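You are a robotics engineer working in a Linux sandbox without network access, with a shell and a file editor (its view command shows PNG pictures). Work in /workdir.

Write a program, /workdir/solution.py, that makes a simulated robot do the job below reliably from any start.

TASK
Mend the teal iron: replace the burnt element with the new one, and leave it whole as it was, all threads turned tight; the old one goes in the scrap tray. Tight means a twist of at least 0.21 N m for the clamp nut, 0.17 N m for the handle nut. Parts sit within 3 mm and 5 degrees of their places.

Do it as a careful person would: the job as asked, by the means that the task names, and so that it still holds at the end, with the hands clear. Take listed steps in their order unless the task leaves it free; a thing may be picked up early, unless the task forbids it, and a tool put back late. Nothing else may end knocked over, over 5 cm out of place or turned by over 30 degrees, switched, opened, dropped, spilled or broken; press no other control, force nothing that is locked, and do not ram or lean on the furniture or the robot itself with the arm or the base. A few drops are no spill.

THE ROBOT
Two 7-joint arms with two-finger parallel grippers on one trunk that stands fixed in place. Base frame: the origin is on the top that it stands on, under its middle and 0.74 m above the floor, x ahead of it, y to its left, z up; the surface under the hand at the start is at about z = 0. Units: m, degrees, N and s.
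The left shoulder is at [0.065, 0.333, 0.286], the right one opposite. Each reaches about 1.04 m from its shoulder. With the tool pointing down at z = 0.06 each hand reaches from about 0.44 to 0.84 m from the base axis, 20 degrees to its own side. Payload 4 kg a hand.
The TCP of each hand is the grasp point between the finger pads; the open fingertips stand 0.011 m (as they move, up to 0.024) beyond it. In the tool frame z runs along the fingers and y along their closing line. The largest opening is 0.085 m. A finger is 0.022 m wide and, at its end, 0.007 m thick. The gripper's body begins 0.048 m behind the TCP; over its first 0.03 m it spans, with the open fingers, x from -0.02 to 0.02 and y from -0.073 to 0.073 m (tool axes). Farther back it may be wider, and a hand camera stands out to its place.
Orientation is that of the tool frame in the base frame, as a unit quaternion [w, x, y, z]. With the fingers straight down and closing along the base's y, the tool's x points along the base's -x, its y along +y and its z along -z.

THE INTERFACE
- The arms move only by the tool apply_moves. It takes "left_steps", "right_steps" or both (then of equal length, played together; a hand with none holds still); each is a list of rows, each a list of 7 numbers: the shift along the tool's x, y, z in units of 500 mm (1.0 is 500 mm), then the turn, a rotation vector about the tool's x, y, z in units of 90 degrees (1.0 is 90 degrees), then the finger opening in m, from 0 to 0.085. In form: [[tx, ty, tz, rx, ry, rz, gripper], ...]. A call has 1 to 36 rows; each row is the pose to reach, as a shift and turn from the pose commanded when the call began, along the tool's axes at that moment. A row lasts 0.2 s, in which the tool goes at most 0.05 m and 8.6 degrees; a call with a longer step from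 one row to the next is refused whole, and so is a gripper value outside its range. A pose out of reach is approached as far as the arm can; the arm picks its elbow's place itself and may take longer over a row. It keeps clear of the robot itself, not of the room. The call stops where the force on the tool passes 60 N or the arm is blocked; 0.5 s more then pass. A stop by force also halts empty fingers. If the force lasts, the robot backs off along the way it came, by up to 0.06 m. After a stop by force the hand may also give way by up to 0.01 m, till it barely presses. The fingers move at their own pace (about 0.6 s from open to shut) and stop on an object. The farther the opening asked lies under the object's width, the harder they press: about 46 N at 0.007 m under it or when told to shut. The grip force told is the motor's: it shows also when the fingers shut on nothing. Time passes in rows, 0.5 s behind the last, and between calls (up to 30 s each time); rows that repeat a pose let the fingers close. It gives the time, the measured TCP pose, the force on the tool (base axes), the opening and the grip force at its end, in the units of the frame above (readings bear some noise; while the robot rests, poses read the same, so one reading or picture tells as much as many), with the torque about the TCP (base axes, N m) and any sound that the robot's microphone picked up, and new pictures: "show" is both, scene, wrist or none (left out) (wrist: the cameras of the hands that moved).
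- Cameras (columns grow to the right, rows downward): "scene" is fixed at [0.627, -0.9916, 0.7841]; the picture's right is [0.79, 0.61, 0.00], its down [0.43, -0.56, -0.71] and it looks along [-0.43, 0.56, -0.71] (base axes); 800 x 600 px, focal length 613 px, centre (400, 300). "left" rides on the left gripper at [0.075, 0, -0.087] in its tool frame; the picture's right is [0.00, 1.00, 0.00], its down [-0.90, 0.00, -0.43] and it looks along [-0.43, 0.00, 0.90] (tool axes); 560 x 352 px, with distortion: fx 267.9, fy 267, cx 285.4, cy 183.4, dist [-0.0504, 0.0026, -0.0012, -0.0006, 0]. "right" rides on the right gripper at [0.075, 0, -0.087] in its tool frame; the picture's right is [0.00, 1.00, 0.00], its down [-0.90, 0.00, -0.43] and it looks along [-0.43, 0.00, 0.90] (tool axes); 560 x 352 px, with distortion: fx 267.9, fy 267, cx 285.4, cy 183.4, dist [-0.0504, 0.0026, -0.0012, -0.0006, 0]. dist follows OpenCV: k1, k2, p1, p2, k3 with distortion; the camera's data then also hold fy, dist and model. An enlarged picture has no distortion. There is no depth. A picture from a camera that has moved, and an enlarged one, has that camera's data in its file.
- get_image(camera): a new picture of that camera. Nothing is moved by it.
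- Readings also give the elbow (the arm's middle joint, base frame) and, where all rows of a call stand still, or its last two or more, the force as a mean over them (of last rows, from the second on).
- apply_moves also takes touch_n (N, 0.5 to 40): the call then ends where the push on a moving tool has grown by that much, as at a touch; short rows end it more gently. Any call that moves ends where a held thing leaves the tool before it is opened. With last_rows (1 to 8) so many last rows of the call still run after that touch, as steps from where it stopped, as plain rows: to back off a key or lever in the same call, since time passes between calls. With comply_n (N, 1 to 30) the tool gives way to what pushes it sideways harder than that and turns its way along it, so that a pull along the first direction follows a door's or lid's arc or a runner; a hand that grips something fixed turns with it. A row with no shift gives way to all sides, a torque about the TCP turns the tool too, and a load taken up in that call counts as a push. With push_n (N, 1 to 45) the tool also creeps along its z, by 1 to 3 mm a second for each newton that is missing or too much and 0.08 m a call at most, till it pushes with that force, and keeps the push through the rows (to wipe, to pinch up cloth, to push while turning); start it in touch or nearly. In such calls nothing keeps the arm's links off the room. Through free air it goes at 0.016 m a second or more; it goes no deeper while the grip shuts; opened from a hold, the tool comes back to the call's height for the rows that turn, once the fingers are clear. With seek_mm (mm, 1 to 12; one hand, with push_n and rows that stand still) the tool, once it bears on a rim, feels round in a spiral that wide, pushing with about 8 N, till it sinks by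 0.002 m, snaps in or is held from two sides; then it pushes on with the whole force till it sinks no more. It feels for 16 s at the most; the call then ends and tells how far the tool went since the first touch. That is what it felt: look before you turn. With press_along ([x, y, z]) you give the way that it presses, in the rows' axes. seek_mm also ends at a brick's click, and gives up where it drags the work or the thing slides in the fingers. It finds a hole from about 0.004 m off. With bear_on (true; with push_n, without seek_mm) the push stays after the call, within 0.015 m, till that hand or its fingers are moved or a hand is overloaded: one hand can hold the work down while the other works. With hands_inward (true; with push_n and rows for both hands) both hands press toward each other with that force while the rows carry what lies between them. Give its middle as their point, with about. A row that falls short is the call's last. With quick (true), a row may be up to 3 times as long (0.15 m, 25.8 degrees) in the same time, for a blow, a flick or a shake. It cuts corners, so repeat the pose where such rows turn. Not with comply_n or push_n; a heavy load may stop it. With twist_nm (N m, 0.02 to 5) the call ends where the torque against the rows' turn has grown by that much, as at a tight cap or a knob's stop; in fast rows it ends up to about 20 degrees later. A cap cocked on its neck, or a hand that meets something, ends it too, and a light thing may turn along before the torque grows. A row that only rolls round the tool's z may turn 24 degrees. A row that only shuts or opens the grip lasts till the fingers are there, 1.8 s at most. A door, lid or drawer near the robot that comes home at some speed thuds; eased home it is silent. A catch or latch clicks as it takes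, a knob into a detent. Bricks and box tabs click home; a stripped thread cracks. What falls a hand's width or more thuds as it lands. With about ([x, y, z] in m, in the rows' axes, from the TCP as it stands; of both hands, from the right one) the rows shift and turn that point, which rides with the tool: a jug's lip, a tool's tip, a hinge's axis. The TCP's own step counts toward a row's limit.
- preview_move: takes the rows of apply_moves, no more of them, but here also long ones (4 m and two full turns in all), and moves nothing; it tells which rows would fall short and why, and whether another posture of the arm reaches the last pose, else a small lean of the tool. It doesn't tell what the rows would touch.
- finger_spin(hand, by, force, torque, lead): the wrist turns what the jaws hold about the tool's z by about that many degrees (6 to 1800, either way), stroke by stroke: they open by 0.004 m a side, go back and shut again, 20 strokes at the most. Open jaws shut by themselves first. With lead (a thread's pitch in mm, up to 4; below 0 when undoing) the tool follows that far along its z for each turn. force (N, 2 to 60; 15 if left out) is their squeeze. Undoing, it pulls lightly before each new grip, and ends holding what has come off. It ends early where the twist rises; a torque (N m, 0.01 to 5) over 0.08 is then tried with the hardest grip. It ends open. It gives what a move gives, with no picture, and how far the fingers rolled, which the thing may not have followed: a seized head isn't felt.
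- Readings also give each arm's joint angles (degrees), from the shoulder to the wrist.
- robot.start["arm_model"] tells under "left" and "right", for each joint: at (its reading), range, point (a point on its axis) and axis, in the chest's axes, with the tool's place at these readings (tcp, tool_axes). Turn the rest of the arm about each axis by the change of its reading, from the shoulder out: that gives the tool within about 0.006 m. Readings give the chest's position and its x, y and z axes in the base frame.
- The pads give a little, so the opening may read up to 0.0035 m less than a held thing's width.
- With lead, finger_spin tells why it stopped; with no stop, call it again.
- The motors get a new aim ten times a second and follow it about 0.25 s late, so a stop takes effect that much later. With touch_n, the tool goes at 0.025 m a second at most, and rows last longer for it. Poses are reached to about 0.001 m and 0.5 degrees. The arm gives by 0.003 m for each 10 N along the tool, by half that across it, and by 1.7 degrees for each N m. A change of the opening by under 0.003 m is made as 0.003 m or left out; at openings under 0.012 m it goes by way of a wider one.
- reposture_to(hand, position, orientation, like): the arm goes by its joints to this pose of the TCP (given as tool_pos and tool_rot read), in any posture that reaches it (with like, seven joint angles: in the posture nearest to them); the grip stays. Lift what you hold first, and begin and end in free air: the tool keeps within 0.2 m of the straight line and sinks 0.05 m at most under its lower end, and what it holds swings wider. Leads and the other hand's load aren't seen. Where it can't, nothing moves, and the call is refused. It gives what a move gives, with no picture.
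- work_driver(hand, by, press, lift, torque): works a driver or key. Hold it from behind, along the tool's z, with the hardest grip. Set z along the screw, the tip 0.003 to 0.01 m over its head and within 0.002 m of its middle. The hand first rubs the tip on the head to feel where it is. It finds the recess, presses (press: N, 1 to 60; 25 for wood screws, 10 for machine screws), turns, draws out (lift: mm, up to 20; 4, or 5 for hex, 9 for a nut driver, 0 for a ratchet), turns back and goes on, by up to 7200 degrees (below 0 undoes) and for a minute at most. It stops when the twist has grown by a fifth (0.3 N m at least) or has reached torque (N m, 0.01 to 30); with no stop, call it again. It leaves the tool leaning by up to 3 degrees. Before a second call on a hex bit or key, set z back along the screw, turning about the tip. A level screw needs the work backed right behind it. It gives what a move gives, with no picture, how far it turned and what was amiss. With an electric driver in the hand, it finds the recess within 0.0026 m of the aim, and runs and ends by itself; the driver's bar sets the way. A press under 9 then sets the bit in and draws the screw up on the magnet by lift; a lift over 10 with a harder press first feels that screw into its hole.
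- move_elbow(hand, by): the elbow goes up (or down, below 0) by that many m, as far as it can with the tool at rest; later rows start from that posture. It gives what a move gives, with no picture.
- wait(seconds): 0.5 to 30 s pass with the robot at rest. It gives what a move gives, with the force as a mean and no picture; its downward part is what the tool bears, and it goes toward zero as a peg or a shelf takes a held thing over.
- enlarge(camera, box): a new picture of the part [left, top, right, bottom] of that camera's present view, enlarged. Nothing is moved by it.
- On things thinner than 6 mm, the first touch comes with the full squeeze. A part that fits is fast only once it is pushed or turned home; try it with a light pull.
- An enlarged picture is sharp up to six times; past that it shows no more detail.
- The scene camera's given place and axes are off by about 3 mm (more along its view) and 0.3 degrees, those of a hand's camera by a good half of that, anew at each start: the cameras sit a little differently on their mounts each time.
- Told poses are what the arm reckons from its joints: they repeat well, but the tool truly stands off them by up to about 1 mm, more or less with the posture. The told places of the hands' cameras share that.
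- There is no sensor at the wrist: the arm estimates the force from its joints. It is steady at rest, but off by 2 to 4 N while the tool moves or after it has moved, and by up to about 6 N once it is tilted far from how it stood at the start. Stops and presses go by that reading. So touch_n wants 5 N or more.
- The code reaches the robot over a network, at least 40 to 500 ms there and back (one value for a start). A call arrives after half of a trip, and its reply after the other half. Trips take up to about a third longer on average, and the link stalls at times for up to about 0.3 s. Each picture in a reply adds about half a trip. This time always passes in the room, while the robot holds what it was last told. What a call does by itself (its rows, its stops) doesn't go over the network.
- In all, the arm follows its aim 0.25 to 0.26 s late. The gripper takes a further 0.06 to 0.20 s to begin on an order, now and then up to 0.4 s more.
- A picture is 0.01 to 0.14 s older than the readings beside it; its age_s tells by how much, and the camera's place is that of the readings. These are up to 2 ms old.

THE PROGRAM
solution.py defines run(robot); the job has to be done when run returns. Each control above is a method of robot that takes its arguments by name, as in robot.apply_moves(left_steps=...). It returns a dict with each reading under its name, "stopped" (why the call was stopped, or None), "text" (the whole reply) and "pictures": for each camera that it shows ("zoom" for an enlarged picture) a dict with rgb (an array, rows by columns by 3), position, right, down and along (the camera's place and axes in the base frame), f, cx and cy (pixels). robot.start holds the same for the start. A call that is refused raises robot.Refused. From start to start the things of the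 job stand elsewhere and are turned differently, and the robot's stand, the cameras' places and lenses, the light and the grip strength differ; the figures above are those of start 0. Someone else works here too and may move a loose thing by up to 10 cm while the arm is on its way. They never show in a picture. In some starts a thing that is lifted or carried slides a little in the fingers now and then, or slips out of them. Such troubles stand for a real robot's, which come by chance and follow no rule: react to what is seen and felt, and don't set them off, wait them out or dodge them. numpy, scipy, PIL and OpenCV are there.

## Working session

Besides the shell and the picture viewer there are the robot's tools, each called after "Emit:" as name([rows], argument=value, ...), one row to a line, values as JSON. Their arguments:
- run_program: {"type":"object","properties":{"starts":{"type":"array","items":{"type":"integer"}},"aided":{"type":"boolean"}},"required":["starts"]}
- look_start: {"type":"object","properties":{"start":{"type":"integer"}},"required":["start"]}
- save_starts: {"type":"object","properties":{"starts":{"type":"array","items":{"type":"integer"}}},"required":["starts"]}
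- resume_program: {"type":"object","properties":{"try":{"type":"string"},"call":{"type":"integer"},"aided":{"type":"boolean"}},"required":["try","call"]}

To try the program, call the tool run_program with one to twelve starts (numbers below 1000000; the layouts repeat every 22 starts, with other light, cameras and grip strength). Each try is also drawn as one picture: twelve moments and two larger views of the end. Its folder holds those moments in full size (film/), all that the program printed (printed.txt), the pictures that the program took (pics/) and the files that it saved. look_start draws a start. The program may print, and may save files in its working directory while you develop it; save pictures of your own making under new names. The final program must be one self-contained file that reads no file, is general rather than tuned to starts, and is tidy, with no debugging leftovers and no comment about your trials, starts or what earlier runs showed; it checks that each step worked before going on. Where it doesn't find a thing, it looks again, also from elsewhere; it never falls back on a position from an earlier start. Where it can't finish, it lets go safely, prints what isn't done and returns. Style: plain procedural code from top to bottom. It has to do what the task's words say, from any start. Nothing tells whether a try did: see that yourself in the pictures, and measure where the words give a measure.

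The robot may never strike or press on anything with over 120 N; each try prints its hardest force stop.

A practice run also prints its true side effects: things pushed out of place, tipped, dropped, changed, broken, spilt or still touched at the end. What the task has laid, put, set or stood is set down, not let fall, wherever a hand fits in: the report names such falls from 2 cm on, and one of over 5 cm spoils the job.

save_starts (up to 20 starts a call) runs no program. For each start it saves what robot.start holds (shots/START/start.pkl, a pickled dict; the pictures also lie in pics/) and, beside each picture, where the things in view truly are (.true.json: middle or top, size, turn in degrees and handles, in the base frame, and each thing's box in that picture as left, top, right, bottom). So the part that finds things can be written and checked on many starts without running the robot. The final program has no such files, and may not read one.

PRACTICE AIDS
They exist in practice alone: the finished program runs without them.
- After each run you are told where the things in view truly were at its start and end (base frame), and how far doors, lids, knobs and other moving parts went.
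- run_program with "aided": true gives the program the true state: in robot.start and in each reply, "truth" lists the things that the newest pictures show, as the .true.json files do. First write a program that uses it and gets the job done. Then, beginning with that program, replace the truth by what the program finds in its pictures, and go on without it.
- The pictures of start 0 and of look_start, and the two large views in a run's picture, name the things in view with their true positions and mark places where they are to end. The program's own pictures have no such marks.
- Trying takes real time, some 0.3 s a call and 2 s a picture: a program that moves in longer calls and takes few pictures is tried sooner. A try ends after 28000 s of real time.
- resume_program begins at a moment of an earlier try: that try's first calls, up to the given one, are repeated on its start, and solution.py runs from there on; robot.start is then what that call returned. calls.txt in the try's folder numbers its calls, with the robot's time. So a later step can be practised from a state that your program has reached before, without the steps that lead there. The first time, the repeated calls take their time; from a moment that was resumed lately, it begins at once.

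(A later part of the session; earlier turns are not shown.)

```bash
cd /workdir; ls; wc -l src/*.py; cat build.sh
```

```text
__pycache__
build.sh
dev
kin.py
mk.sh
mont.py
pics
runs
shots
solution.py
src
start0
  151 src/a_kin.py
  156 src/b_model.py
  521 src/c_plan.py
  128 src/d_move.py
  552 src/e_see.py
  449 src/f_job.py
 1957 total
#!/bin/sh
# build.sh final | log | truth
cd /workdir; cat src/[a-f]*.py > solution.py
[ "$1" = truth ] && cat dev/truth.py >> solution.py
[ "$1" != final ] && cat dev/log.py >> solution.py
[ -n "$2" ] && cat "$2" >> solution.py
python -m py_compile solution.py
```

```bash
cd /workdir; cat src/a_kin.py src/b_model.py
```

```text
"""Mend the teal iron: take it apart, swap the element, and put it together again.

Lengths are in m and angles in degrees, but for joint angles (radians). A pose is a 4 x 4 matrix or, where it
is to be interpolated, the six numbers x, y, z, yaw, pitch, roll. A part's own frame has its origin in the
middle of its bottom face, x toward the iron's tip and z up.
"""
import itertools

import cv2
import numpy as np
from scipy.spatial import cKDTree
from scipy.spatial.transform import Rotation

HANDS = ('left', 'right')
OTHER = {'left': 'right', 'right': 'left'}
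WRIST = 0.3095      # from the wrist joint to the TCP
WIDE = 0.085        # the largest opening

NOW = {}            # the robot and its latest readings
ARM = {}            # for each hand: its model, what it was last told and what it holds
PLACE = {}          # where each thing is
FITTED = set()      # the parts that are on the iron
SPOT = {}           # the spot on the bench that is kept for each part
WANTED = []         # points of the bench over which a hand has to come down low
AVOID = []          # points of the bench where something unknown lies
RANDOM = np.random.default_rng(0)


class Trouble(Exception):
    """A step did not work."""


class Dropped(Trouble):
    """A part has left the fingers."""


class Stuck(Trouble):
    """A part does not come off."""


# ---------------------------------------------------------------- poses and kinematics

def matrices(poses):
    poses = np.asarray(poses, float)
    flat = poses.reshape(-1, 6)
    T = np.tile(np.eye(4), (len(flat), 1, 1))
    T[:, :3, :3] = Rotation.from_euler('ZYX', flat[:, 3:], degrees=True).as_matrix()
    T[:, :3, 3] = flat[:, :3]
    return T.reshape(poses.shape[:-1] + (4, 4))


def pose(x=0., y=0., z=0., yaw=0., pitch=0., roll=0.):
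    return matrices([x, y, z, yaw, pitch, roll])


def numbers(T, near=(0, 0, 0, 0, 0, 180)):
    """The six numbers of poses, with the angles as close as they go to those of near."""
    near = np.asarray(near, float)[..., 3:]
    angles = np.degrees(np.stack([np.arctan2(T[..., 1, 0], T[..., 0, 0]), -np.arcsin(np.clip(T[..., 2, 0], -1, 1)),
                                  np.arctan2(T[..., 2, 1], T[..., 2, 2])], -1))
    return np.concatenate([T[..., :3, 3], near + wrapped(angles - near)], -1)


def wrapped(degrees):
    return (degrees + 180) % 360 - 180


def moved(T, points):
    return points @ np.swapaxes(T[..., :3, :3], -1, -2) + T[..., None, :3, 3]


def raised(six, by):
    return six + np.multiply.outer(by, [0, 0, 1, 0, 0, 0])


def apart(A, B):
    """How far the ends of a part at A are from those of one at B."""
    ends = np.array([[0.06, 0, 0], [-0.06, 0, 0], [0, 0, 0.03]])
    return np.linalg.norm(moved(A, ends) - moved(B, ends), axis=1).max()


def hovering(six):
    """The pose above a grip from which the hand looks and comes down."""
    return raised(six, np.maximum(0.06, 0.17 - six[..., 2]))


def read_arm(start, hand):
    """The arm's joints as twists in the base frame."""
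    model = start['arm_model'][hand]
    chest, tool = np.eye(4), np.eye(4)
    chest[:3, :3], chest[:3, 3] = np.array(start['chest axes']).T, start['chest position']
    tool[:3, :3], tool[:3, 3] = np.array(model['tool_axes']).T, model['tcp']
    points = np.c_[model['point'], np.ones(7)] @ chest.T
    axes = np.array(model['axis']) @ chest[:3, :3].T
    axes /= np.linalg.norm(axes, axis=1)[:, None]
    twists = np.zeros((7, 4, 4))
    twists[:, :3, :3] = np.cross(np.eye(3), axes[:, None])
    twists[:, :3, 3] = np.cross(points[:, :3], axes)
    return dict(at=np.radians(model['at']), limits=np.radians(model['range']).T, points=points, axes=axes,
                twists=twists, tool=chest @ tool, shoulder=points[1, :3], side=1 if hand == 'right' else -1)


def forward(hand, q):
    """Tool poses, joint points and joint axes for many postures q."""
    arm = ARM[hand]
    change = (q - arm['at'])[..., None, None]
    links = np.eye(4) + np.sin(change) * arm['twists'] + (1 - np.cos(change)) * (arm['twists'] @ arm['twists'])
    for i in range(1, 7):
        links[:, i] = links[:, i - 1] @ links[:, i]
    points = np.einsum('njab,jb->nja', links[:, :, :3], arm['points'])
    axes = np.einsum('njab,jb->nja', links[:, :, :3, :3], arm['axes'])
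    return links[:, 6] @ arm['tool'], points, axes


def inverse(hand, goals, q, rounds, fixed=()):
    """The postures that reach the goals from q with the least joint motion, as the robot's do, and their misses."""
    for _ in range(rounds):
        T, points, axes = forward(hand, q)
        turn = np.cross(T[:, :3, :3], goals[:, :3, :3], axis=1).sum(2) / 2
        miss = np.c_[goals[:, :3, 3] - T[:, :3, 3], 0.3 * turn]
        J = np.concatenate([np.cross(axes, T[:, None, :3, 3] - points), 0.3 * axes], 2)
        J[:, list(fixed)] = 0
        step = (J @ np.linalg.solve(J.transpose(0, 2, 1) @ J + 1e-5 * np.eye(6), miss[..., None]))[..., 0]
        q = q + step / np.maximum(1, np.abs(step).max(1) / 0.5)[:, None]
    return q, np.linalg.norm(miss, axis=1) + np.linalg.norm(T[:, :3, :3] - goals[:, :3, :3], axis=(1, 2)) / 10


def within_limits(hand, q):
    """Whether the postures keep off the joints' ends, with the elbow well bent and not far behind the shoulder."""
    low, high = ARM[hand]['limits'] + np.radians([[3, 3, 3, 10, 3, 3, 4], [-3, -3, -3, -0.7, -3, -3, -4]])
    return ((q > low) & (q < high)).all(-1) & (q[..., 1] > -0.3)


def within_reach(hand, T, spare=0.):
    span = np.linalg.norm(T[..., :3, 3] - WRIST * T[..., :3, 2] - ARM[hand]['shoulder'], axis=-1)
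    return (span > 0.24 + spare) & (span < 0.732 - spare)


def postures(hand, goals, swings):
    """For each goal and each swing of the upper arm, the posture with the elbow above the wrist."""
    arm = ARM[hand]
    swing = np.tile(np.radians(swings), len(goals))
    goals = np.repeat(goals, len(swings), axis=0)
    away = goals[:, :3, 3] - WRIST * goals[:, :3, 2] - arm['shoulder']
    bearing = np.arctan2(away[:, 1], away[:, 0])
    q = np.zeros((len(goals), 7)) + [0, 0.5, 0, 1.6, 0, 1.0, 0]
    q[:, 0], q[:, 2] = arm['side'] * bearing + 0.7 * swing, swing
    q[:, 6] = arm['side'] * (np.arctan2(goals[:, 0, 1], -goals[:, 1, 1]) - bearing)
    q = inverse(hand, goals, q, 14, fixed=[2])[0]
    return (q + np.pi) % (2 * np.pi) - np.pi


# ---------------------------------------------------------------- the things and their shapes

def boat(rear, tip, half):
    """The outline that the soleplate, hood, element and pressure plate share."""
    t = np.linspace(0, 1, 41)
    side = half * np.where(t < 0.35, 1 - 0.14 * (1 - t / 0.35) ** 2, 1 - 0.98 * (np.abs(t - 0.35) / 0.65) ** 2.1)
    u = rear + (tip - rear) * t
    return np.r_[np.c_[u, -side], np.c_[u, side][::-1]]


def slab(rear, front, half, corner=0., v=0.):
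    """A rectangle with rounded corners."""
    a = np.radians(np.linspace(0, 90, 10) + np.arange(0, 360, 90)[:, None]).ravel()
    u = np.repeat([front - corner, rear + corner, rear + corner, front - corner], 10)
    return np.c_[u + corner * np.cos(a), v + np.repeat([1, 1, -1, -1], 10) * (half - corner) + corner * np.sin(a)]


def disc(radius, u=0., v=0.):
    return slab(u - radius, u + radius, radius, radius, v)


STUD = 0.057        # the studs stand this far before and behind the spindle
STUD_TOP = 0.132
SPINDLE_TOP = 0.072

# Each thing as upright prisms: outline, bottom, top.
NUT = [(disc(0.0125), 0, 0.014)]
ELEMENT = [(boat(-0.085, 0.0903, 0.0404), 0, 0.003), (slab(-0.0845, -0.069, 0.0178, 0.002), 0.003, 0.021)]
SOLIDS = {
    'rear nut': NUT, 'front nut': NUT, 'burnt element': ELEMENT, 'new element': ELEMENT,
    'handle': [(slab(-0.074, 0.074, 0.0145, 0.0125), 0.04, 0.058),
               (disc(0.0135, -STUD), 0, 0.04), (disc(0.0135, STUD), 0, 0.04)],
    'knob': [(disc(0.018), 0, 0.014)],
    'hood': [(boat(-0.092, 0.114, 0.0545), 0, 0.034), (slab(-0.078, 0.0753, 0.0208, 0.014), 0.034, 0.046),
             (slab(-0.106, -0.092, 0.012), 0.017, 0.022)],
    'clamp nut': [(disc(0.014), 0, 0.013)],
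    'plate': [(boat(-0.066, 0.087, 0.029), 0, 0.011)],
    'sole': [(boat(-0.0935, 0.1155, 0.056), 0.008, 0.016), (disc(0.003), 0.016, SPINDLE_TOP),
             (disc(0.003, -STUD), 0.016, STUD_TOP), (disc(0.003, STUD), 0.016, STUD_TOP)],
    'jig': [(slab(-0.125, 0.13, 0.08), 0, 0.008), (boat(-0.109, 0.115, 0.071), 0.008, 0.016)],
    'tray': [(slab(-0.1075, 0.1075, 0.0575, 0.012), 0, 0.022)],
}
TRAY_FLOOR = 0.004
LEAFLET = np.array([[-0.21, -0.0965, 0], [0.21, -0.0965, 0], [0.21, 0.06, 0.265], [-0.21, 0.06, 0.265]])

# Each part's place on the iron, in the order in which they come off.
SEAT = {'rear nut': pose(-STUD, z=0.12), 'front nut': pose(STUD, z=0.12), 'handle': pose(z=0.062),
        'knob': pose(z=0.062), 'hood': pose(z=0.016), 'clamp nut': pose(z=0.03), 'plate': pose(z=0.019),
        'burnt element': pose(z=0.016), 'new element': pose(z=0.016)}
ROUND = ('rear nut', 'front nut', 'clamp nut', 'knob')
TUMBLING = (*ROUND, 'handle')     # the parts that can come to lie on their side
PITCH = {'rear nut': 0.001, 'front nut': 0.001, 'clamp nut': 0.00125}
ROLL = 8            # degrees a row as a nut is turned; a faster roll swings the elbow about
TURNS = 6           # about so many turns take a nut from the start of its thread to its seat

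# How each part is gripped: where along it, how high the fingertips end, its width there, and the opening.
GRIP = {'rear nut': (0, 0.0025, 0.025, 0.038), 'front nut': (0, 0.0025, 0.025, 0.038),
        'handle': (0, 0.036, 0.029, 0.042), 'knob': (0, 0.002, 0.036, 0.048), 'hood': (0, 0.0365, 0.042, 0.054),
        'clamp nut': (0, 0.004, 0.028, 0.04), 'plate': (-0.012, 0.003, 0.058, 0.069),
        'burnt element': (-0.077, 0.0045, 0.036, 0.05), 'new element': (-0.077, 0.0045, 0.036, 0.05)}

# The bench, from the jig that is fixed to it: its front edge, and as boxes (from, to, front, back, height)
# the neighbours' work, and the wall with their leaflets.
BENCH_EDGE = -0.18
KITS = [(0.335, 0.52, 0.025, 0.065, 0.014), (0.354, 0.52, 0.042, 0.048, 0.082), (0.405, 0.52, -0.12, 0, 0.042),
        (-0.5, -0.365, -0.13, 0.1, 0.075), (-0.5, -0.348, 0.1, 0.185, 0.025), (-0.5, -0.43, 0.185, 0.28, 0.025)]
BACKDROP = [(-0.8, 1.0, 0.5, 0.5, 0.9), (0.47, 0.9, 0.26, 0.45, 0.26), (-0.8, -0.4, 0.24, 0.45, 0.26),
            (-0.8, -0.52, -0.12, 0.16, 0.14), (0.54, 0.9, -0.12, 0.2, 0.07)]


def spaced(outline, step):
    """Points at even steps round an outline, and its direction there."""
    loop = np.r_[outline, outline[:1]]
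    way = np.r_[0, np.cumsum(np.linalg.norm(np.diff(loop, axis=0), axis=1) + 1e-9)]
    count = max(8, int(way[-1] / step))
    at = (np.arange(count) + 0.5) * way[-1] / count
    before, after = (np.c_[np.interp(at + d, way, loop[:, 0]), np.interp(at + d, way, loop[:, 1])]
                     for d in (-2e-4, 2e-4))
    return (before + after) / 2, (after - before) / np.linalg.norm(after - before, axis=1)[:, None]


def filling(outline, step, inset=0.):
    """A grid of points inside an outline."""
    low, high = outline.min(0), outline.max(0)
    axes = [np.linspace(a, b, int((b - a) / step) + 3)[1:-1] for a, b in zip(low, high)]
    contour = (outline * 1000).astype(np.float32)
    return np.array([p for p in itertools.product(*axes)
                     if cv2.pointPolygonTest(contour, (p[0] * 1000, p[1] * 1000), True) >= inset * 1000]).reshape(-1, 2)


def at_height(points, z):
    return np.c_[points, np.full(len(points), z)]


def skin(solids, step=0.008):
    """Points on the walls and tops of prisms."""
    points = []
    for outline, bottom, top in solids:
        rim = spaced(outline, step)[0]
        points += [at_height(rim, z) for z in np.linspace(top, bottom, int((top - bottom) / step) + 2)]
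        points.append(at_height(filling(outline, step), top))
    return np.concatenate(points)


SKIN = {name: skin(solids) for name, solids in SOLIDS.items()}
SKIN['tray'] = np.concatenate([at_height(spaced(SOLIDS['tray'][0][0], 0.006)[0], z) for z in (0.008, 0.015, 0.022)])
SKIN['leaflet'] = np.linspace(np.linspace(*LEAFLET[:2], 29), np.linspace(*LEAFLET[:1:-1], 29), 21).reshape(-1, 3)
SKIN['kits'] = skin([(slab(a, b, (d - c) / 2, v=(c + d) / 2), 0, h) for a, b, c, d, h in KITS], 0.014)
SKIN['backdrop'] = skin([(slab(a, b, (d - c) / 2, v=(c + d) / 2), 0, h) for a, b, c, d, h in BACKDROP], 0.055)
MARGIN = {'sole': 0.001, 'jig': 0.001, 'leaflet': 0.012, 'kits': 0.008, 'backdrop': 0.035}
TRUNK = skin([(disc(0.052), 0, 0.06), (slab(-0.1, 0.095, 0.03), 0.06, 0.11),
              (slab(-0.07, 0.025, 0.02), 0.11, 0.9)], 0.02)


def finger_end(opening):
    """How far the fingertips stand beyond the TCP."""
    return np.sqrt(0.05715 ** 2 - (opening / 2 - 0.0049) ** 2) - 0.0325


def hand_boxes(opening):
    """The hand as boxes in the tool frame: the fingers first, then the body and the camera."""
    y, end, knuckle = opening / 2, finger_end(opening), 0.063 + 0.13 * opening
    finger = np.array([[[-0.011, y, end - 0.02], [0.011, y + 0.0075, end]],
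                       [[-0.011, y, end - 0.04], [0.011, y + 0.02, end - 0.02]],
                       [[-0.019, y - 0.005, -0.048], [0.019, y + 0.032, end - 0.04]]])
    body = [[[-0.02, -knuckle, -0.095], [0.02, knuckle, -0.048]], [[-0.037, -0.03, -0.14], [0.037, 0.03, -0.097]],
            [[-0.054, -0.017, -0.116], [-0.033, 0.017, -0.08]], [[0.063, -0.017, -0.111], [0.096, 0.017, -0.079]],
            [[0.03, -0.012, -0.125], [0.07, 0.012, -0.1]], [[0.03, -0.047, -0.16], [0.075, 0.047, -0.137]]]
    return np.sort(np.r_[finger, finger * [1, -1, 1], body], axis=1)


def corners(boxes):
    return np.array([list(itertools.product(*box.T)) for box in boxes])


def gripping(name, spin, lean, tilt=0):
    """The tool's pose in a part's frame: the hand leans about the jaws' line, which is level but for the tilt."""
    along, tip, width, _ = GRIP[name]
    if 'element' in name and spin % 180:
        tip += 0.004
    sine = np.sin(np.radians(lean))
    return (pose(along, 0, tip + 0.011 * abs(sine) + abs(tilt) * width / 115, spin)
            @ pose(0.007 * sine, pitch=-lean, roll=180 + tilt) @ pose(z=-finger_end(width)))


def pinching(name, along, spin, lean):
    """The tool's pose in a part's frame as it pinches it from the side, to stand it up again.

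    The handle is taken by a leg; on a round part the fingertips stay just off the bench, whichever way it lies."""
    if name == 'handle':
        return pose(along, 0, 0.017, spin, -lean, 180) @ pose(z=0.007 - finger_end(0.027))
    width, height = GRIP[name][2], SOLIDS[name][0][2]
    off_end, off_side = 0.002 + 0.011 * np.abs([np.sin(np.radians(lean)), np.cos(np.radians(lean))])
    return (pose(z=off_end if abs(lean) <= 90 else height - off_end, yaw=spin)
            @ pose(np.copysign(width / 2 - off_side, lean), pitch=-lean, roll=180) @ pose(z=-finger_end(width)))
```

```bash
cd /workdir; cat src/c_plan.py
```

```text
# ---------------------------------------------------------------- planning

def joints(hand):
    return np.radians(NOW[hand + '_joint angles'])


def arm_balls(hand, q):
    """The arm from the upper arm to the gripper as balls: their middles for many postures, and their radii."""
    T, points, _ = forward(hand, q)
    shoulder, elbow, wrist = points[:, 1], points[:, 3], points[:, 5]
    middles = np.r_[np.linspace(shoulder, elbow, 9)[3:], np.linspace(elbow, wrist, 8)[1:],
                    np.linspace(wrist, T[:, :3, 3] - 0.135 * T[:, :3, 2], 6)[1:]]
    return middles.transpose(1, 0, 2), np.r_[[0.049] * 5, 0.068, [0.043] * 6, 0.056, [0.04] * 5]


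def column(hand):
    return np.linspace(ARM[hand]['points'][0, :3] * [1, 1, 0], ARM[hand]['shoulder'], 15)


def obstacles(hand, but=(), other=None):
    """What a hand has to keep off, as points with a radius each; other: the other arm's posture and opening."""
    far = OTHER[hand]
    q, opening = other or (ARM[far]['rest'], WIDE)
    middles, radii = arm_balls(far, q[None])
    boxes = hand_boxes(opening)
    gripper = np.r_[corners(boxes).reshape(-1, 3), boxes.mean(1)]
    groups = [(middles[0], radii + np.r_[[0.02] * 15, 0.017, 0.012, 0.006]),
              (moved(forward(far, q[None])[0][0], gripper), 0.01),
              (column(far), 0.064), (column(hand), 0.064), (TRUNK, 0.015)]
    for name, T in PLACE.items():
        if name not in but:
            margin = MARGIN.get(name, 0.001 if name in FITTED else 0.006)
            groups.append((moved(T, SKIN[name]), max(margin * NOW['care'], 0.001)))
    return (np.concatenate([points for points, _ in groups]).astype(np.float32),
            np.concatenate([np.broadcast_to(radius, len(points)) for points, radius in groups]).astype(np.float32))


def boxes_clear(T, boxes, cloud):
    """For each pose T, whether the boxes that ride on it keep off the bench top and the obstacles."""
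    low, high = boxes[:, 0], boxes[:, 1]
    middle, half = (low.min(0) + high.max(0)) / 2, (high.max(0) - low.min(0)) / 2
    points, radii = cloud
    clear = T[:, 2, 3] + np.minimum(T[:, None, 2, :3] * low, T[:, None, 2, :3] * high).sum(2).min(1) > 0.001
    centres = moved(T, middle[None])[:, 0].astype(np.float32)
    reach = np.linalg.norm(half) + radii
    near = (points ** 2).sum(1) - 2 * centres @ points.T + (centres ** 2).sum(1)[:, None] < reach ** 2
    for k in np.flatnonzero(clear):
        local, radius = (points[near[k]] - T[k, :3, 3]) @ T[k, :3, :3], radii[near[k]]
        close = (np.abs(local - middle) < half + radius[:, None]).all(1)
        outside = np.maximum(np.maximum(low - local[close, None], local[close, None] - high), 0)
        clear[k] = ((outside ** 2).sum(2).min(1) > radius[close] ** 2).all()
    return clear


def arm_clear(hand, q, cloud, spare=0.):
    middles, sizes = arm_balls(hand, q)
    sizes = sizes + spare * (np.arange(len(sizes)) < 14)
    points, radii = cloud
    high = points[:, 2] + radii > (middles[..., 2] - sizes).min()
    gaps = np.linalg.norm(middles[:, :, None].astype(np.float32) - points[high], axis=-1) - radii[high]
    return (gaps > sizes[:, None]).all() and (middles[..., 2] > sizes).all()


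def divided(paths, step=0.02, turn=12):
    """Paths of key poses, all cut into the same short steps."""
    pieces = [paths[:, :1]]
    for a, b in zip(paths.transpose(1, 0, 2), paths.transpose(1, 0, 2)[1:]):
        count = max(np.linalg.norm((b - a)[:, :3], axis=1).max() / step, np.abs(b - a)[:, 3:].sum(1).max() / turn)
        pieces.append(np.linspace(a, b, int(count) + 2, axis=1)[:, 1:])
    return np.concatenate(pieces, 1)


def first_clear(hand, paths, opening, cloud, start=None, also=None):
    """The number of the first path that the arm can follow without touching, and its first and last posture."""
    paths = np.asarray(paths, float)
    if not len(paths):
        return None
    boxes, backward = hand_boxes(opening), NOW['backward'] and start is None
    swings = np.array([0, -25, 25, -50, 50]) + 25 * NOW['jitter'] if start is None else [0]
    hopeful = np.flatnonzero(within_reach(hand, matrices(paths)).all(1))[:600]
    for batch in np.array_split(hopeful, [8, 40, 120, 240, 360, 480]):
        if not len(batch):
            break
        T = matrices(divided(paths[batch])[:, ::-1 if backward else 1])
        q = postures(hand, T[:, 0], swings) if start is None else np.tile(start, (len(T), 1))
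        sound, track = np.ones(len(q), bool), []
        for goals in np.repeat(T, len(swings), axis=0).transpose(1, 0, 2, 3):
            q, miss = inverse(hand, goals, q, 2)
            sound &= (miss < 0.004) & within_limits(hand, q)
            track.append(q)
        tracks = np.stack(track, 1).reshape(len(T), len(swings), -1, 7)
        for number, poses, ways, fine in zip(batch, T, tracks, sound.reshape(len(T), -1)):
            if fine.any() and (also is None or also(number)) and boxes_clear(poses, boxes, cloud).all():
                for way in sorted(ways[fine], key=lambda way: np.abs(way[:, 2]).max()):
                    ends = way[[-1, 0] if backward else [0, -1]]
                    if arm_clear(hand, way[::2], cloud) and (start is not None or arm_clear(hand, ends, cloud, 0.012)):
                        return (number, *ends)
    return None


def joint_line_clear(hand, a, b, cloud):
    """Whether the arm can go straight in its joints from a to b."""
    q = np.linspace(a, b, int(np.abs(b - a).max() / 0.06) + 4)[1:-1]
    T, points, _ = forward(hand, q)
    upper_arm = np.linspace(points[:, 1], points[:, 3], 6, axis=1)
    T[:, 2, 3] -= 0.015 * np.sin(np.linspace(0, np.pi, len(T))) ** 2
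    unfolded = np.linalg.norm(upper_arm - moved(T, np.array([[0, 0, -0.05]])), axis=2).min() > 0.13
    return unfolded and arm_clear(hand, q[::2], cloud) and boxes_clear(T, hand_boxes(ARM[hand]['opening']), cloud).all()


def eased(hand, cloud):
    """The obstacles with no wider margins than the arm has from them now."""
    points, radii = cloud
    middles, sizes = arm_balls(hand, joints(hand)[None])
    low, high = hand_boxes(ARM[hand]['opening']).transpose(1, 0, 2)
    local = moved(np.linalg.inv(forward(hand, joints(hand)[None])[0][0]), points)[:, None]
    gaps = np.c_[np.linalg.norm(points[:, None] - middles, axis=2) - sizes,
                 np.linalg.norm(np.maximum(np.maximum(low - local, local - high), 0), axis=2)].min(1)
    return points[gaps > 0.003], np.minimum(radii, gaps - 0.003)[gaps > 0.003].astype(np.float32)


def plan_travel(hand, goal, cloud):
    """Postures that lead through free air to the goal: two trees of them are grown till they meet."""
    start = joints(hand)
    if joint_line_clear(hand, start, goal, cloud):
        return [goal]
    trees = [[[start]], [[goal]]]
    for count in range(1500):
        mine, theirs = trees[count % 2], trees[1 - count % 2]
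        branch = mine[RANDOM.integers(len(mine))]
        upward = RANDOM.normal([0, -0.5, 0, -0.2, 0, 0, 0], [0.6, 0.3, 0.6, 0.4, 0.7, 0.5, 0.9])
        q = branch[-1] + RANDOM.uniform(0.1, 0.5) * upward
        if within_limits(hand, q) and joint_line_clear(hand, branch[-1], q, cloud):
            mine.append(branch + [q])
            nearest = min(theirs, key=lambda way: np.abs(way[-1] - q).sum())
            if joint_line_clear(hand, q, nearest[-1], cloud):
                way = (mine[-1] + nearest[::-1])[::1 if count % 2 == 0 else -1]
                for k in range(len(way) - 2, 0, -1):
                    if joint_line_clear(hand, way[k - 1], way[k + 1], cloud):
                        del way[k]
                return way[1:]
    raise Trouble('no free way for the %s arm' % hand)


def rest_posture(hand):
    """A posture with the hand high up, away from the iron, the wall and the other arm's way to the iron."""
    bearings = np.radians(np.arange(-80, 50, 10))
    q = np.zeros((len(bearings), 7)) + np.radians([0, 0, 0, 55, 0, 100, 0])
    q[:, 0] = ARM[hand]['side'] * bearings
    tools = forward(hand, q)[0][:, :3, 3]
    local = moved(np.linalg.inv(PLACE['jig']), tools)
    way = np.linspace(ARM[OTHER[hand]]['shoulder'], PLACE['jig'][:3, 3] + [0.15, 0, 0], 20)
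    room = np.minimum(np.hypot(0.8 * local[:, 0], local[:, 1]), 1.6 * cKDTree(way[:, :2]).query(tools[:, :2])[0])
    return q[np.argmax(np.minimum(room, 0.6) - 5 * np.maximum(local[:, 1] - 0.22, 0))]


def doubt(scale, count=None):
    """Costs by chance that grow as a step keeps going wrong, so that it is tried in other ways."""
    return RANDOM.uniform(0, scale * max(NOW['troubles'] - 1, 0), count)


def by_reach(point):
    """The hands, with the one first that reaches a point best."""
    return sorted(HANDS, key=lambda hand: abs(np.linalg.norm((point - ARM[hand]['shoulder'])[:2]) - 0.47) + doubt(0.15))


def grips(name, by_studs=False):
    """The ways to grip a part, and what each costs; no finger fits between an element's block and the stud."""
    if name in TUMBLING and not upright(PLACE[name]):
        leans = np.r_[[28, 37, 45, 53] * (name in ROUND), 60, 66, 73, 90, 105, 120, 135, 150] + 6 * abs(NOW['jitter'])
        ways = list(itertools.product([0] if name in ROUND else (STUD, -STUD), (90, 270), np.r_[leans, -leans]))
        costs = [abs(abs(lean) % 90 - 45) / 15 * (name in ROUND) for _, _, lean in ways]
        return np.array([pinching(name, *way) for way in ways]), costs + doubt(1, len(ways))
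    if name in ROUND:
        ways = itertools.product(np.arange(0, 360, 30) + 30 * NOW['jitter'], (0, 6, -6, 14, -14, 24, -24), [0])
    elif 'element' in name:
        leans = np.array([12, 18, 24, 30, 37, 44, 52, 0, -13, -26]) + 6 * NOW['jitter']
        ways = [(spin, way * lean, 0) for spin, way in ((0, 1), (180, -1)) for lean in leans]
        ways += [] if by_studs else itertools.product((90, 270), (0, 14, -14, 28, -28, 42), [0])
    else:
        tilt = 1.5 if name == 'handle' else 3
        leans = np.array([0, 5, -5, 12, -12, 20, -20, 30, -30]) + 6 * NOW['jitter']
        ways = itertools.product((0, 180), leans, (0, tilt, -tilt))
    ways = list(ways)
    costs = [abs(lean) / 8 + 0.3 * (lean < 0) + 2.5 * (tilt != 0) + 5 * ('element' in name and spin % 180 != 0)
             for spin, lean, tilt in ways]
    return np.array([gripping(name, *way) for way in ways]), costs + doubt(1, len(ways))


def persistently(plan, *args):
    """What a planner gives; where it finds nothing, it tries the grips and postures in between, and closer margins."""
    for jitter, backward, care in ((0, False, 1), (0, True, 1), (0.5, False, 1),
                                   (-0.25, True, 0.6), (0.25, False, 0.35)):
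        NOW.update(jitter=jitter, backward=backward, care=care)
        route = plan(*args)
        if route:
            break
    NOW.update(jitter=0, backward=False, care=1)
    return route


def seat(name):
    """Where a part comes to rest on the iron: a nut does so on top of its thread."""
    return PLACE['sole'] @ SEAT[name] @ pose(z=TURNS * PITCH.get(name, 0))


def upright(T):
    return T[2, 2] > 0.85


def over_iron(name, T):
    return np.linalg.norm((T - seat(name))[:2, 3]) < 0.008 and T[2, 3] > 0.01 and upright(T)


def at_home(name):
    """Whether a part is on the iron and all the way down."""
    if name in ROUND:
        return name in FITTED and PLACE[name][2, 3] < seat(name)[2, 3] + 0.006
    return name in FITTED and apart(PLACE[name], seat(name)) < 0.005


def in_tray(name, T):
    return (np.abs(moved(np.linalg.inv(PLACE['tray']) @ T, SKIN[name])).max(0) < [0.104, 0.054, 0.03]).all()


def can_grip(hand, name, T, cloud):
    """Whether the hand can come down to each of the poses T, with its fingers open for that part."""
    fine = within_reach(hand, T) & within_reach(hand, matrices(hovering(numbers(T))))
    for height in (0, 0.03, 0.06):
        fine[fine] = boxes_clear(pose(z=height) @ T[fine], hand_boxes(GRIP[name][3]), cloud)
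    return fine


def plan_carry(hand, name, goals, helper=None, hold=None):
    """A clear route that takes a part up, across and down to one of the goals; given a hold, from where it is held.

    The route's key poses are: above the part, at it, lifted, half way, over the goal, at it, and above it."""
    cloud, told = obstacles(hand, [name]), ARM[hand]['told']
    if hold is None:
        start = PLACE[name]
        holds, costs = grips(name, name in FITTED or over_iron(name, goals[0]))
        fine = can_grip(hand, name, start @ holds, obstacles(hand, [name], helper))
        holds, costs = holds[fine], costs[fine] + np.abs(wrapped(numbers(start @ holds[fine])[:, 3] - told[3])) / 150
        if name == 'knob' and name in FITTED:
            # A stretched arm has little strength left to pull with, so its wrist should lean toward the shoulder.
            wrists = (start @ holds @ pose(z=-WRIST))[:, :2, 3]
            costs += 45 * np.maximum(np.linalg.norm(wrists - ARM[hand]['shoulder'][:2], axis=1) - 0.52, 0)
    else:
        start, holds, costs = matrices(told) @ np.linalg.inv(hold), hold[None], np.zeros(1)
    if upright(goals[0]) and (name in PITCH or name == 'knob' and not over_iron(name, goals[0])):
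        yaws = numbers(start)[3] + np.array([0, 45, -45, 90, -90, 150, -150])
        goals = [pose(*goal[:3, 3], yaw) for goal in goals for yaw in yaws]
    goals = np.array(goals)
    fine = can_grip(hand, name, (goals @ holds[:, None]).reshape(-1, 4, 4), cloud)
    grip_of, goal_of = np.nonzero(fine.reshape(-1, len(goals)))
    if not len(grip_of):
        return None
    top = SPINDLE_TOP if name in ('knob', 'clamp nut') else STUD_TOP
    lowest = np.array([max(top + 0.014 if over_iron(name, T) else T[2, 3] + 0.035 for T in (start, goal))
                       for goal in goals])
    pair, long_way, extra, bulge = np.array(list(itertools.product(
        range(len(grip_of)), (0, 1), (0.012, 0, 0.06, 0.12), (0, 0.04, -0.04, 0.1, -0.1)))).T
    grip_of, goal_of = grip_of[pair.astype(int)], goal_of[pair.astype(int)]
    a = numbers(start @ holds[grip_of], told)
    b = numbers(goals[goal_of] @ holds[grip_of], a)
    b[:, 3] -= long_way * np.copysign(360, b[:, 3] - a[:, 3])
    lifted = raised(a, lowest[goal_of] + extra - start[2, 3])
    over = raised(b, lowest[goal_of] + extra - goals[goal_of, 2, 3])
    aside = (b - a)[:, [1, 0]] * [-1, 1]
    half_way = (lifted + over) / 2
    half_way[:, :2] += bulge[:, None] * aside / (np.linalg.norm(aside, axis=1)[:, None] + 1e-6)
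    paths = np.stack([hovering(a), a, lifted, half_way, over, b, hovering(b)], 1)
    turn = np.abs(b[:, 3] - a[:, 3])
    costs = costs[grip_of] + turn / 70 + 30 * np.abs(extra - 0.012) + 15 * np.abs(bulge)
    order = [k for k in np.argsort(costs) if turn[k] < 275]
    body = np.array([[[*outline.min(0), bottom], [*outline.max(0), top]] for outline, bottom, top in SOLIDS[name]])

    def part_clear(number):
        T = matrices(divided(paths[order[number], None, 2:5])[0]) @ np.linalg.inv(holds[grip_of[order[number]]])
        on_bench = moved(np.linalg.inv(PLACE['jig']), T[:, :3, 3])[:, 1].min() > BENCH_EDGE
        return on_bench and boxes_clear(T, body + [[-0.004], [0.004]], cloud).all()

    if hold is None:
        found = first_clear(hand, paths[order], GRIP[name][3], cloud, also=part_clear)
    else:
        found = first_clear(hand, paths[order, 1:], GRIP[name][3], cloud, joints(hand), part_clear)
    if not found:
        return None
    k = order[found[0]]
    return dict(hand=hand, posture=found[1], last=found[2], keys=paths[k], hold=holds[grip_of[k]],
                goal=goals[goal_of[k]], cost=costs[k])


def plan_move(name, goals):
    """The better hand's route that brings a part to one of the goals."""
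    routes = []
    for handicap, hand in enumerate(by_reach(PLACE['sole'][:3, 3])):
        if not routes or routes[0]['cost'] > 2:
            route = plan_carry(hand, name, goals)
            if route:
                routes.append(dict(route, cost=route['cost'] + handicap))
    return min(routes, key=lambda route: route['cost'], default=None)


def lying(name, roll):
    """The pose of a part that rests on the bench, rolled over that far."""
    return pose(z=-moved(pose(roll=roll), SKIN[name])[:, 2].min(), roll=roll)


def free_spots(name, yaw_step=30, roll=0):
    """Free places on the bench for a part, and what each costs."""
    taken = [moved(T, SKIN[other]) for other, T in [*PLACE.items(), *SPOT.items()] if other != name and T[2, 3] < 0.04]
    taken += [moved(PLACE['tray'], at_height(filling(SOLIDS['tray'][0][0], 0.015), 0)), TRUNK, *AVOID]
    taken += [at_height(filling(disc(0.056, *column(hand)[0, :2]), 0.015), 0) for hand in HANDS]
    taken.append(moved(PLACE['leaflet'], at_height(filling(slab(-0.21, 0.21, 0.2, v=0.11), 0.02), 0)))
    tree = cKDTree(np.concatenate(taken)[:, :2])
    along, _, _, opening = GRIP[name]
    fingers = disc(opening / 2 + 0.004)[::4] if name in ROUND else slab(along - 0.011, along + 0.011, opening / 2)[::10]
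    room = at_height(np.concatenate([spaced(outline, 0.015)[0] for outline, _, _ in SOLIDS[name]] + [fingers]), 0)
    if roll:
        room = moved(lying(name, roll), SKIN[name][::8])
    grid = np.array(list(itertools.product(np.arange(-0.34, 0.34, 0.01), np.arange(BENCH_EDGE + 0.03, 0.36, 0.01), [0],
                                           range(0, 360 if roll or name not in ROUND else 1, yaw_step), [0], [0])))
    grid = grid[tree.query((PLACE['jig'] @ matrices(grid))[:, :2, 3])[0] > 0.02]
    spots = PLACE['jig'] @ matrices(grid)
    gap = tree.query(moved(spots, room)[..., :2], distance_upper_bound=0.04)[0].min(1)
    edge = moved(matrices(grid), room)[..., 1].min(1) - BENCH_EDGE
    posts = cKDTree([[0, 0]] + [column(hand)[0, :2] for hand in HANDS]).query(spots[:, :2, 3])[0]
    in_line = np.abs(grid[:, 1]) < 0.06
    cost = (np.hypot(grid[:, 0], grid[:, 1]) - 4 * np.minimum(gap, 0.03) - 2 * np.minimum(edge, 0.06)
            - 3 * np.minimum(posts, 0.13) + 0.06 * in_line + np.abs(wrapped(grid[:, 3])) / 1500)
    if WANTED and 'element' not in name:
        cost += 0.3 * (cKDTree(WANTED).query(moved(spots, room)[..., :2], distance_upper_bound=0.02)[0].min(1) < 0.015)
    kept = np.zeros(len(spots), bool)
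    if name in SPOT:
        kept = (np.abs(spots - SPOT[name]) * [0.05 * (name not in ROUND), 0, 0, 1]).max((1, 2)) < 0.005
    free = (gap > np.where(kept, 0.004, 0.009)) & (edge > -0.022)
    spots, cost = spots[free] @ lying(name, roll), (cost - kept)[free]
    hood = (SPOT if 'hood' in FITTED else PLACE).get('hood')
    if name == 'plate' and hood is not None:
        spots, cost = np.r_[spots, [hood @ pose(-0.008, z=SOLIDS['hood'][1][2])]], np.r_[cost, -0.2]
    return spots, cost


def plan_parking(name, hands=None, helper=None):
    """A route to a free spot for a part: to the one kept for it, if that is still free."""
    spots, cost = free_spots(name)
    for hand in hands or by_reach(PLACE[name][:3, 3]):
        holds, costs = grips(name)
        fine = can_grip(hand, name, PLACE[name] @ holds, obstacles(hand, [name], helper))
        T = spots[:, None] @ holds[fine]
        reached = within_reach(hand, T, 0.004) & within_reach(hand, pose(z=0.14) @ T, 0.004)
        total = cost + np.where(reached, costs[fine] / 10, np.inf).min(1, initial=np.inf)
        routes = []
        for _ in range(40):
            if total.min(initial=np.inf) + 0.1 >= min((route['cost'] for route in routes), default=np.inf):
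                break
            k = np.argmin(total)
            route = plan_carry(hand, name, [spots[k]], helper)
            if route:
                routes.append(dict(route, cost=cost[k] + route['cost'] / 10))
            else:
                total += 0.06 * (np.linalg.norm((spots - spots[k])[:, :2, 3], axis=1) < 0.06)
            total[np.abs((spots - spots[k]) * [0.04, 0.04, 0, 1]).max((1, 2)) < 0.025] = np.inf
        if routes:
            return min(routes, key=lambda route: route['cost'])
    return None


def without(names, plan, *args):
    """What a planner gives once those parts are off the iron."""
    away = {name: PLACE.pop(name) for name in names if name in FITTED}
    route = plan(*args)
    PLACE.update(away)
    return route


def plan_staging(name, goals):
    """A route to a spot from which a hand can bring a part to one of the goals, once the iron is open for it.

    A part that has fallen over is laid on its side there."""
    spots, cost = free_spots(name, 20, 0 if upright(PLACE[name]) else np.copysign(90, PLACE[name][2, 1]))
    now, above = PLACE[name], list(SEAT)[:list(SEAT).index(name)]
    first, second = grips(name, name in FITTED)[0], grips(name, over_iron(name, goals[0]))[0]
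    clouds = {hand: obstacles(hand, [name]) for hand in HANDS}
    legs = [{hand: first[can_grip(hand, name, now @ first, clouds[hand])] for hand in HANDS},
            {hand: second[np.any([can_grip(hand, name, goal @ second, without(above, obstacles, hand, [name]))
                                  for goal in goals], 0)] for hand in HANDS}]
    for leg in legs:
        cost[~np.any([within_reach(hand, spots[:, None] @ leg[hand], 0.005).any(1) for hand in HANDS], 0)] = np.inf
    left, tries = [k for k in np.argsort(cost) if cost[k] < np.inf], 0
    while left and tries < 30:
        spot = spots[left[0]]
        left = [k for k in left if np.abs(spots[k] - spot).max() > 0.015]
        if all(any(can_grip(hand, name, spot @ leg[hand], clouds[hand]).any() for hand in HANDS) for leg in legs):
            tries += 1
            PLACE[name] = spot
            onward = without(above, plan_move, name, goals)
            PLACE[name] = now
            route = onward and plan_move(name, [spot])
            if route:
                return route
    return None


def righting_goals(name):
    """Some spots where a hand that leans far has the room to stand a part up again."""
    spots, cost = free_spots(name)
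    holds, clouds, goals = grips(name)[0], {hand: obstacles(hand, [name]) for hand in HANDS}, []
    for spot in spots[np.argsort(cost)[::5]]:
        if len(goals) < 30 and all(apart(spot, goal) > 0.04 for goal in goals):
            goals += [spot] * any(can_grip(hand, name, spot @ holds, clouds[hand]).any() for hand in HANDS)
    return goals


def tray_goals():
    return [PLACE['tray'] @ pose(z=TRAY_FLOOR, yaw=yaw) @ pose(-0.002) for yaw in (0, 180)]


def keep_free(name, route):
    """Note where the hand is low over the bench on a part's route."""
    boxes = hand_boxes(GRIP[name][3])
    hand = moved(matrices(route['keys'][[1, 5]]), np.r_[corners(boxes).reshape(-1, 3), boxes.mean(1)]).reshape(-1, 3)
    WANTED.extend(hand[hand[:, 2] < 0.07, :2])


def keep_spots():
    """Share out the bench before anything is laid on it: room for the elements' ways, then the largest part first.

    Tell whether each part has a spot and the new element still has a way to the iron."""
    order, home = list(SEAT), [seat('new element')]
    SPOT.clear()
    WANTED.clear()
    for name, goals in (('burnt element', tray_goals()), ('new element', home)):
        route = without(order[:order.index(name)], plan_move, name, goals)
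        if route:
            keep_free(name, route)
    for name in ('hood', 'plate', 'handle', 'knob', 'clamp nut', 'front nut', 'rear nut'):
        route = without(order[:order.index(name)], persistently, plan_parking, name)
        if not route:
            return False
        SPOT[name] = route['goal']
    now = dict(PLACE)
    PLACE.update(SPOT)
    route = without(['burnt element'], plan_move, 'new element', home)
    PLACE.update(now)
    return bool(route)


def round_nut(name, spins, lean):
    """The tool's poses as it grips a nut from those sides."""
    turns = np.outer(spins, [0, 0, 0, 1, 0, 0])
    return numbers(pose(*PLACE[name][:3, 3]) @ matrices(turns) @ gripping(name, 0, lean), turns + [0, 0, 0, 0, 0, 180])


def plan_strokes(name, way):
    """The longest clear stroke for turning a nut that way (1 undoes)."""
    opening, best = GRIP[name][3], None
    for handicap, hand in enumerate(by_reach(PLACE[name][:3, 3])):
        cloud, options = obstacles(hand, [name]), []
        for lean in (0, 4, -4, 9, -9, 15, -15, 24, -24):
            spins = numbers(PLACE['sole'])[3] + way * np.arange(0, 360, 10) + 10 * NOW['jitter']
            T = matrices(round_nut(name, spins, lean))
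            free = within_reach(hand, T) & boxes_clear(T, hand_boxes(opening), cloud)
            for first, count in itertools.product(range(36), (14, 12, 10, 8, 6, 4)):
                cost = 0.3 * handicap + 10 / count + abs(lean) / 30 + 0.2 * (lean != 0) + doubt(0.3)
                if free[(first + np.arange(count + 1)) % 36].all() and (not best or cost < best['cost']):
                    swept = spins[first] + way * np.linspace(0, 10 * count, 13)
                    options.append(dict(hand=hand, cost=cost, lean=lean, spins=swept))
        options.sort(key=lambda option: option['cost'])
        paths = [round_nut(name, option['spins'], option['lean']) for option in options]
        found = first_clear(hand, [[hovering(path[0]), *path] for path in paths], opening, cloud)
        if found:
            best = dict(options[found[0]], posture=found[1], keys=[hovering(paths[found[0]][0])])
    return best


def plan_knob():
    """A way for one hand to press on the hood, and a route for the other to take the knob meanwhile."""
    deck, plinth = SOLIDS['hood'][0][2], SOLIDS['hood'][1][2]
    for hand in sorted(HANDS, key=lambda hand: np.linalg.norm(ARM[hand]['shoulder'] - PLACE['knob'][:3, 3])):
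        helper, alone = OTHER[hand], plan_parking('knob', [hand])
        if not alone:
            continue
        points, radii = obstacles(helper)
        pulling = inverse(hand, matrices([alone['keys'][1]]), alone['posture'][None], 10)[0]
        middles, sizes = arm_balls(hand, np.r_[[alone['posture']], pulling])
        cloud = np.r_[points, middles[0], middles[1]].astype(np.float32), np.r_[radii, sizes, sizes]
        for spots, opening in (([(0.038, 0, plinth), (-0.038, 0, plinth)], 0.024),
                               ([(u, v, plinth) for u in (0.034, -0.034) for v in (0.013, -0.013)], 0),
                               ([(u, v, deck) for u in (0.022, -0.022) for v in (0.034, -0.034)], 0)):
            options = []
            for lean, (u, v, z), yaw in itertools.product((-45, 55, 45, 62, -36), spots, range(0, 360, 10)):
                if opening == 0 or yaw % 180 == 0:
                    tip = PLACE['hood'] @ pose(u, v, z + 0.004, yaw, -lean, 180)
                    touch = tip @ pose(0.011 * np.sign(lean), 0, -finger_end(opening))
                    options.append([numbers(touch @ pose(z=-0.09)), numbers(touch)])
            for _ in range(4):
                found = first_clear(helper, options, opening, cloud)
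                if not found:
                    break
                keys, options = options[found[0]], options[found[0] + 1:]
                pressing = inverse(helper, matrices([keys[1]]), found[1][None], 10)[0][0]
                route = plan_parking('knob', [hand], (pressing, opening))
                if route and arm_clear(hand, route['posture'][None], obstacles(hand, other=(pressing, opening))):
                    return dict(route, helper=dict(hand=helper, keys=keys, opening=opening, posture=found[1]))
    return None


def plan_view(hand, point, distance, turn=0):
    """A pose and a posture from which a hand's camera looks down at a point."""
    options = []
    for yaw, slant in itertools.product(range(0, 360, 30), (15, 0, 30, 42)):
        camera = pose(*point, yaw, slant, 180) @ pose(z=-distance)
        six = numbers(camera @ pose(pitch=25.5) @ pose(-0.075, 0, 0.087))
        options.append((abs(slant - 12) / 20 + abs(wrapped(yaw - ARM[hand]['told'][3] - turn)) / 120, [six]))
    options = [keys for _, keys in sorted(options, key=lambda option: option[0])]
    points, radii = obstacles(hand)
    found = first_clear(hand, options, WIDE, (points, radii + 0.015))
    return found and dict(hand=hand, keys=options[found[0]], posture=found[1])
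```

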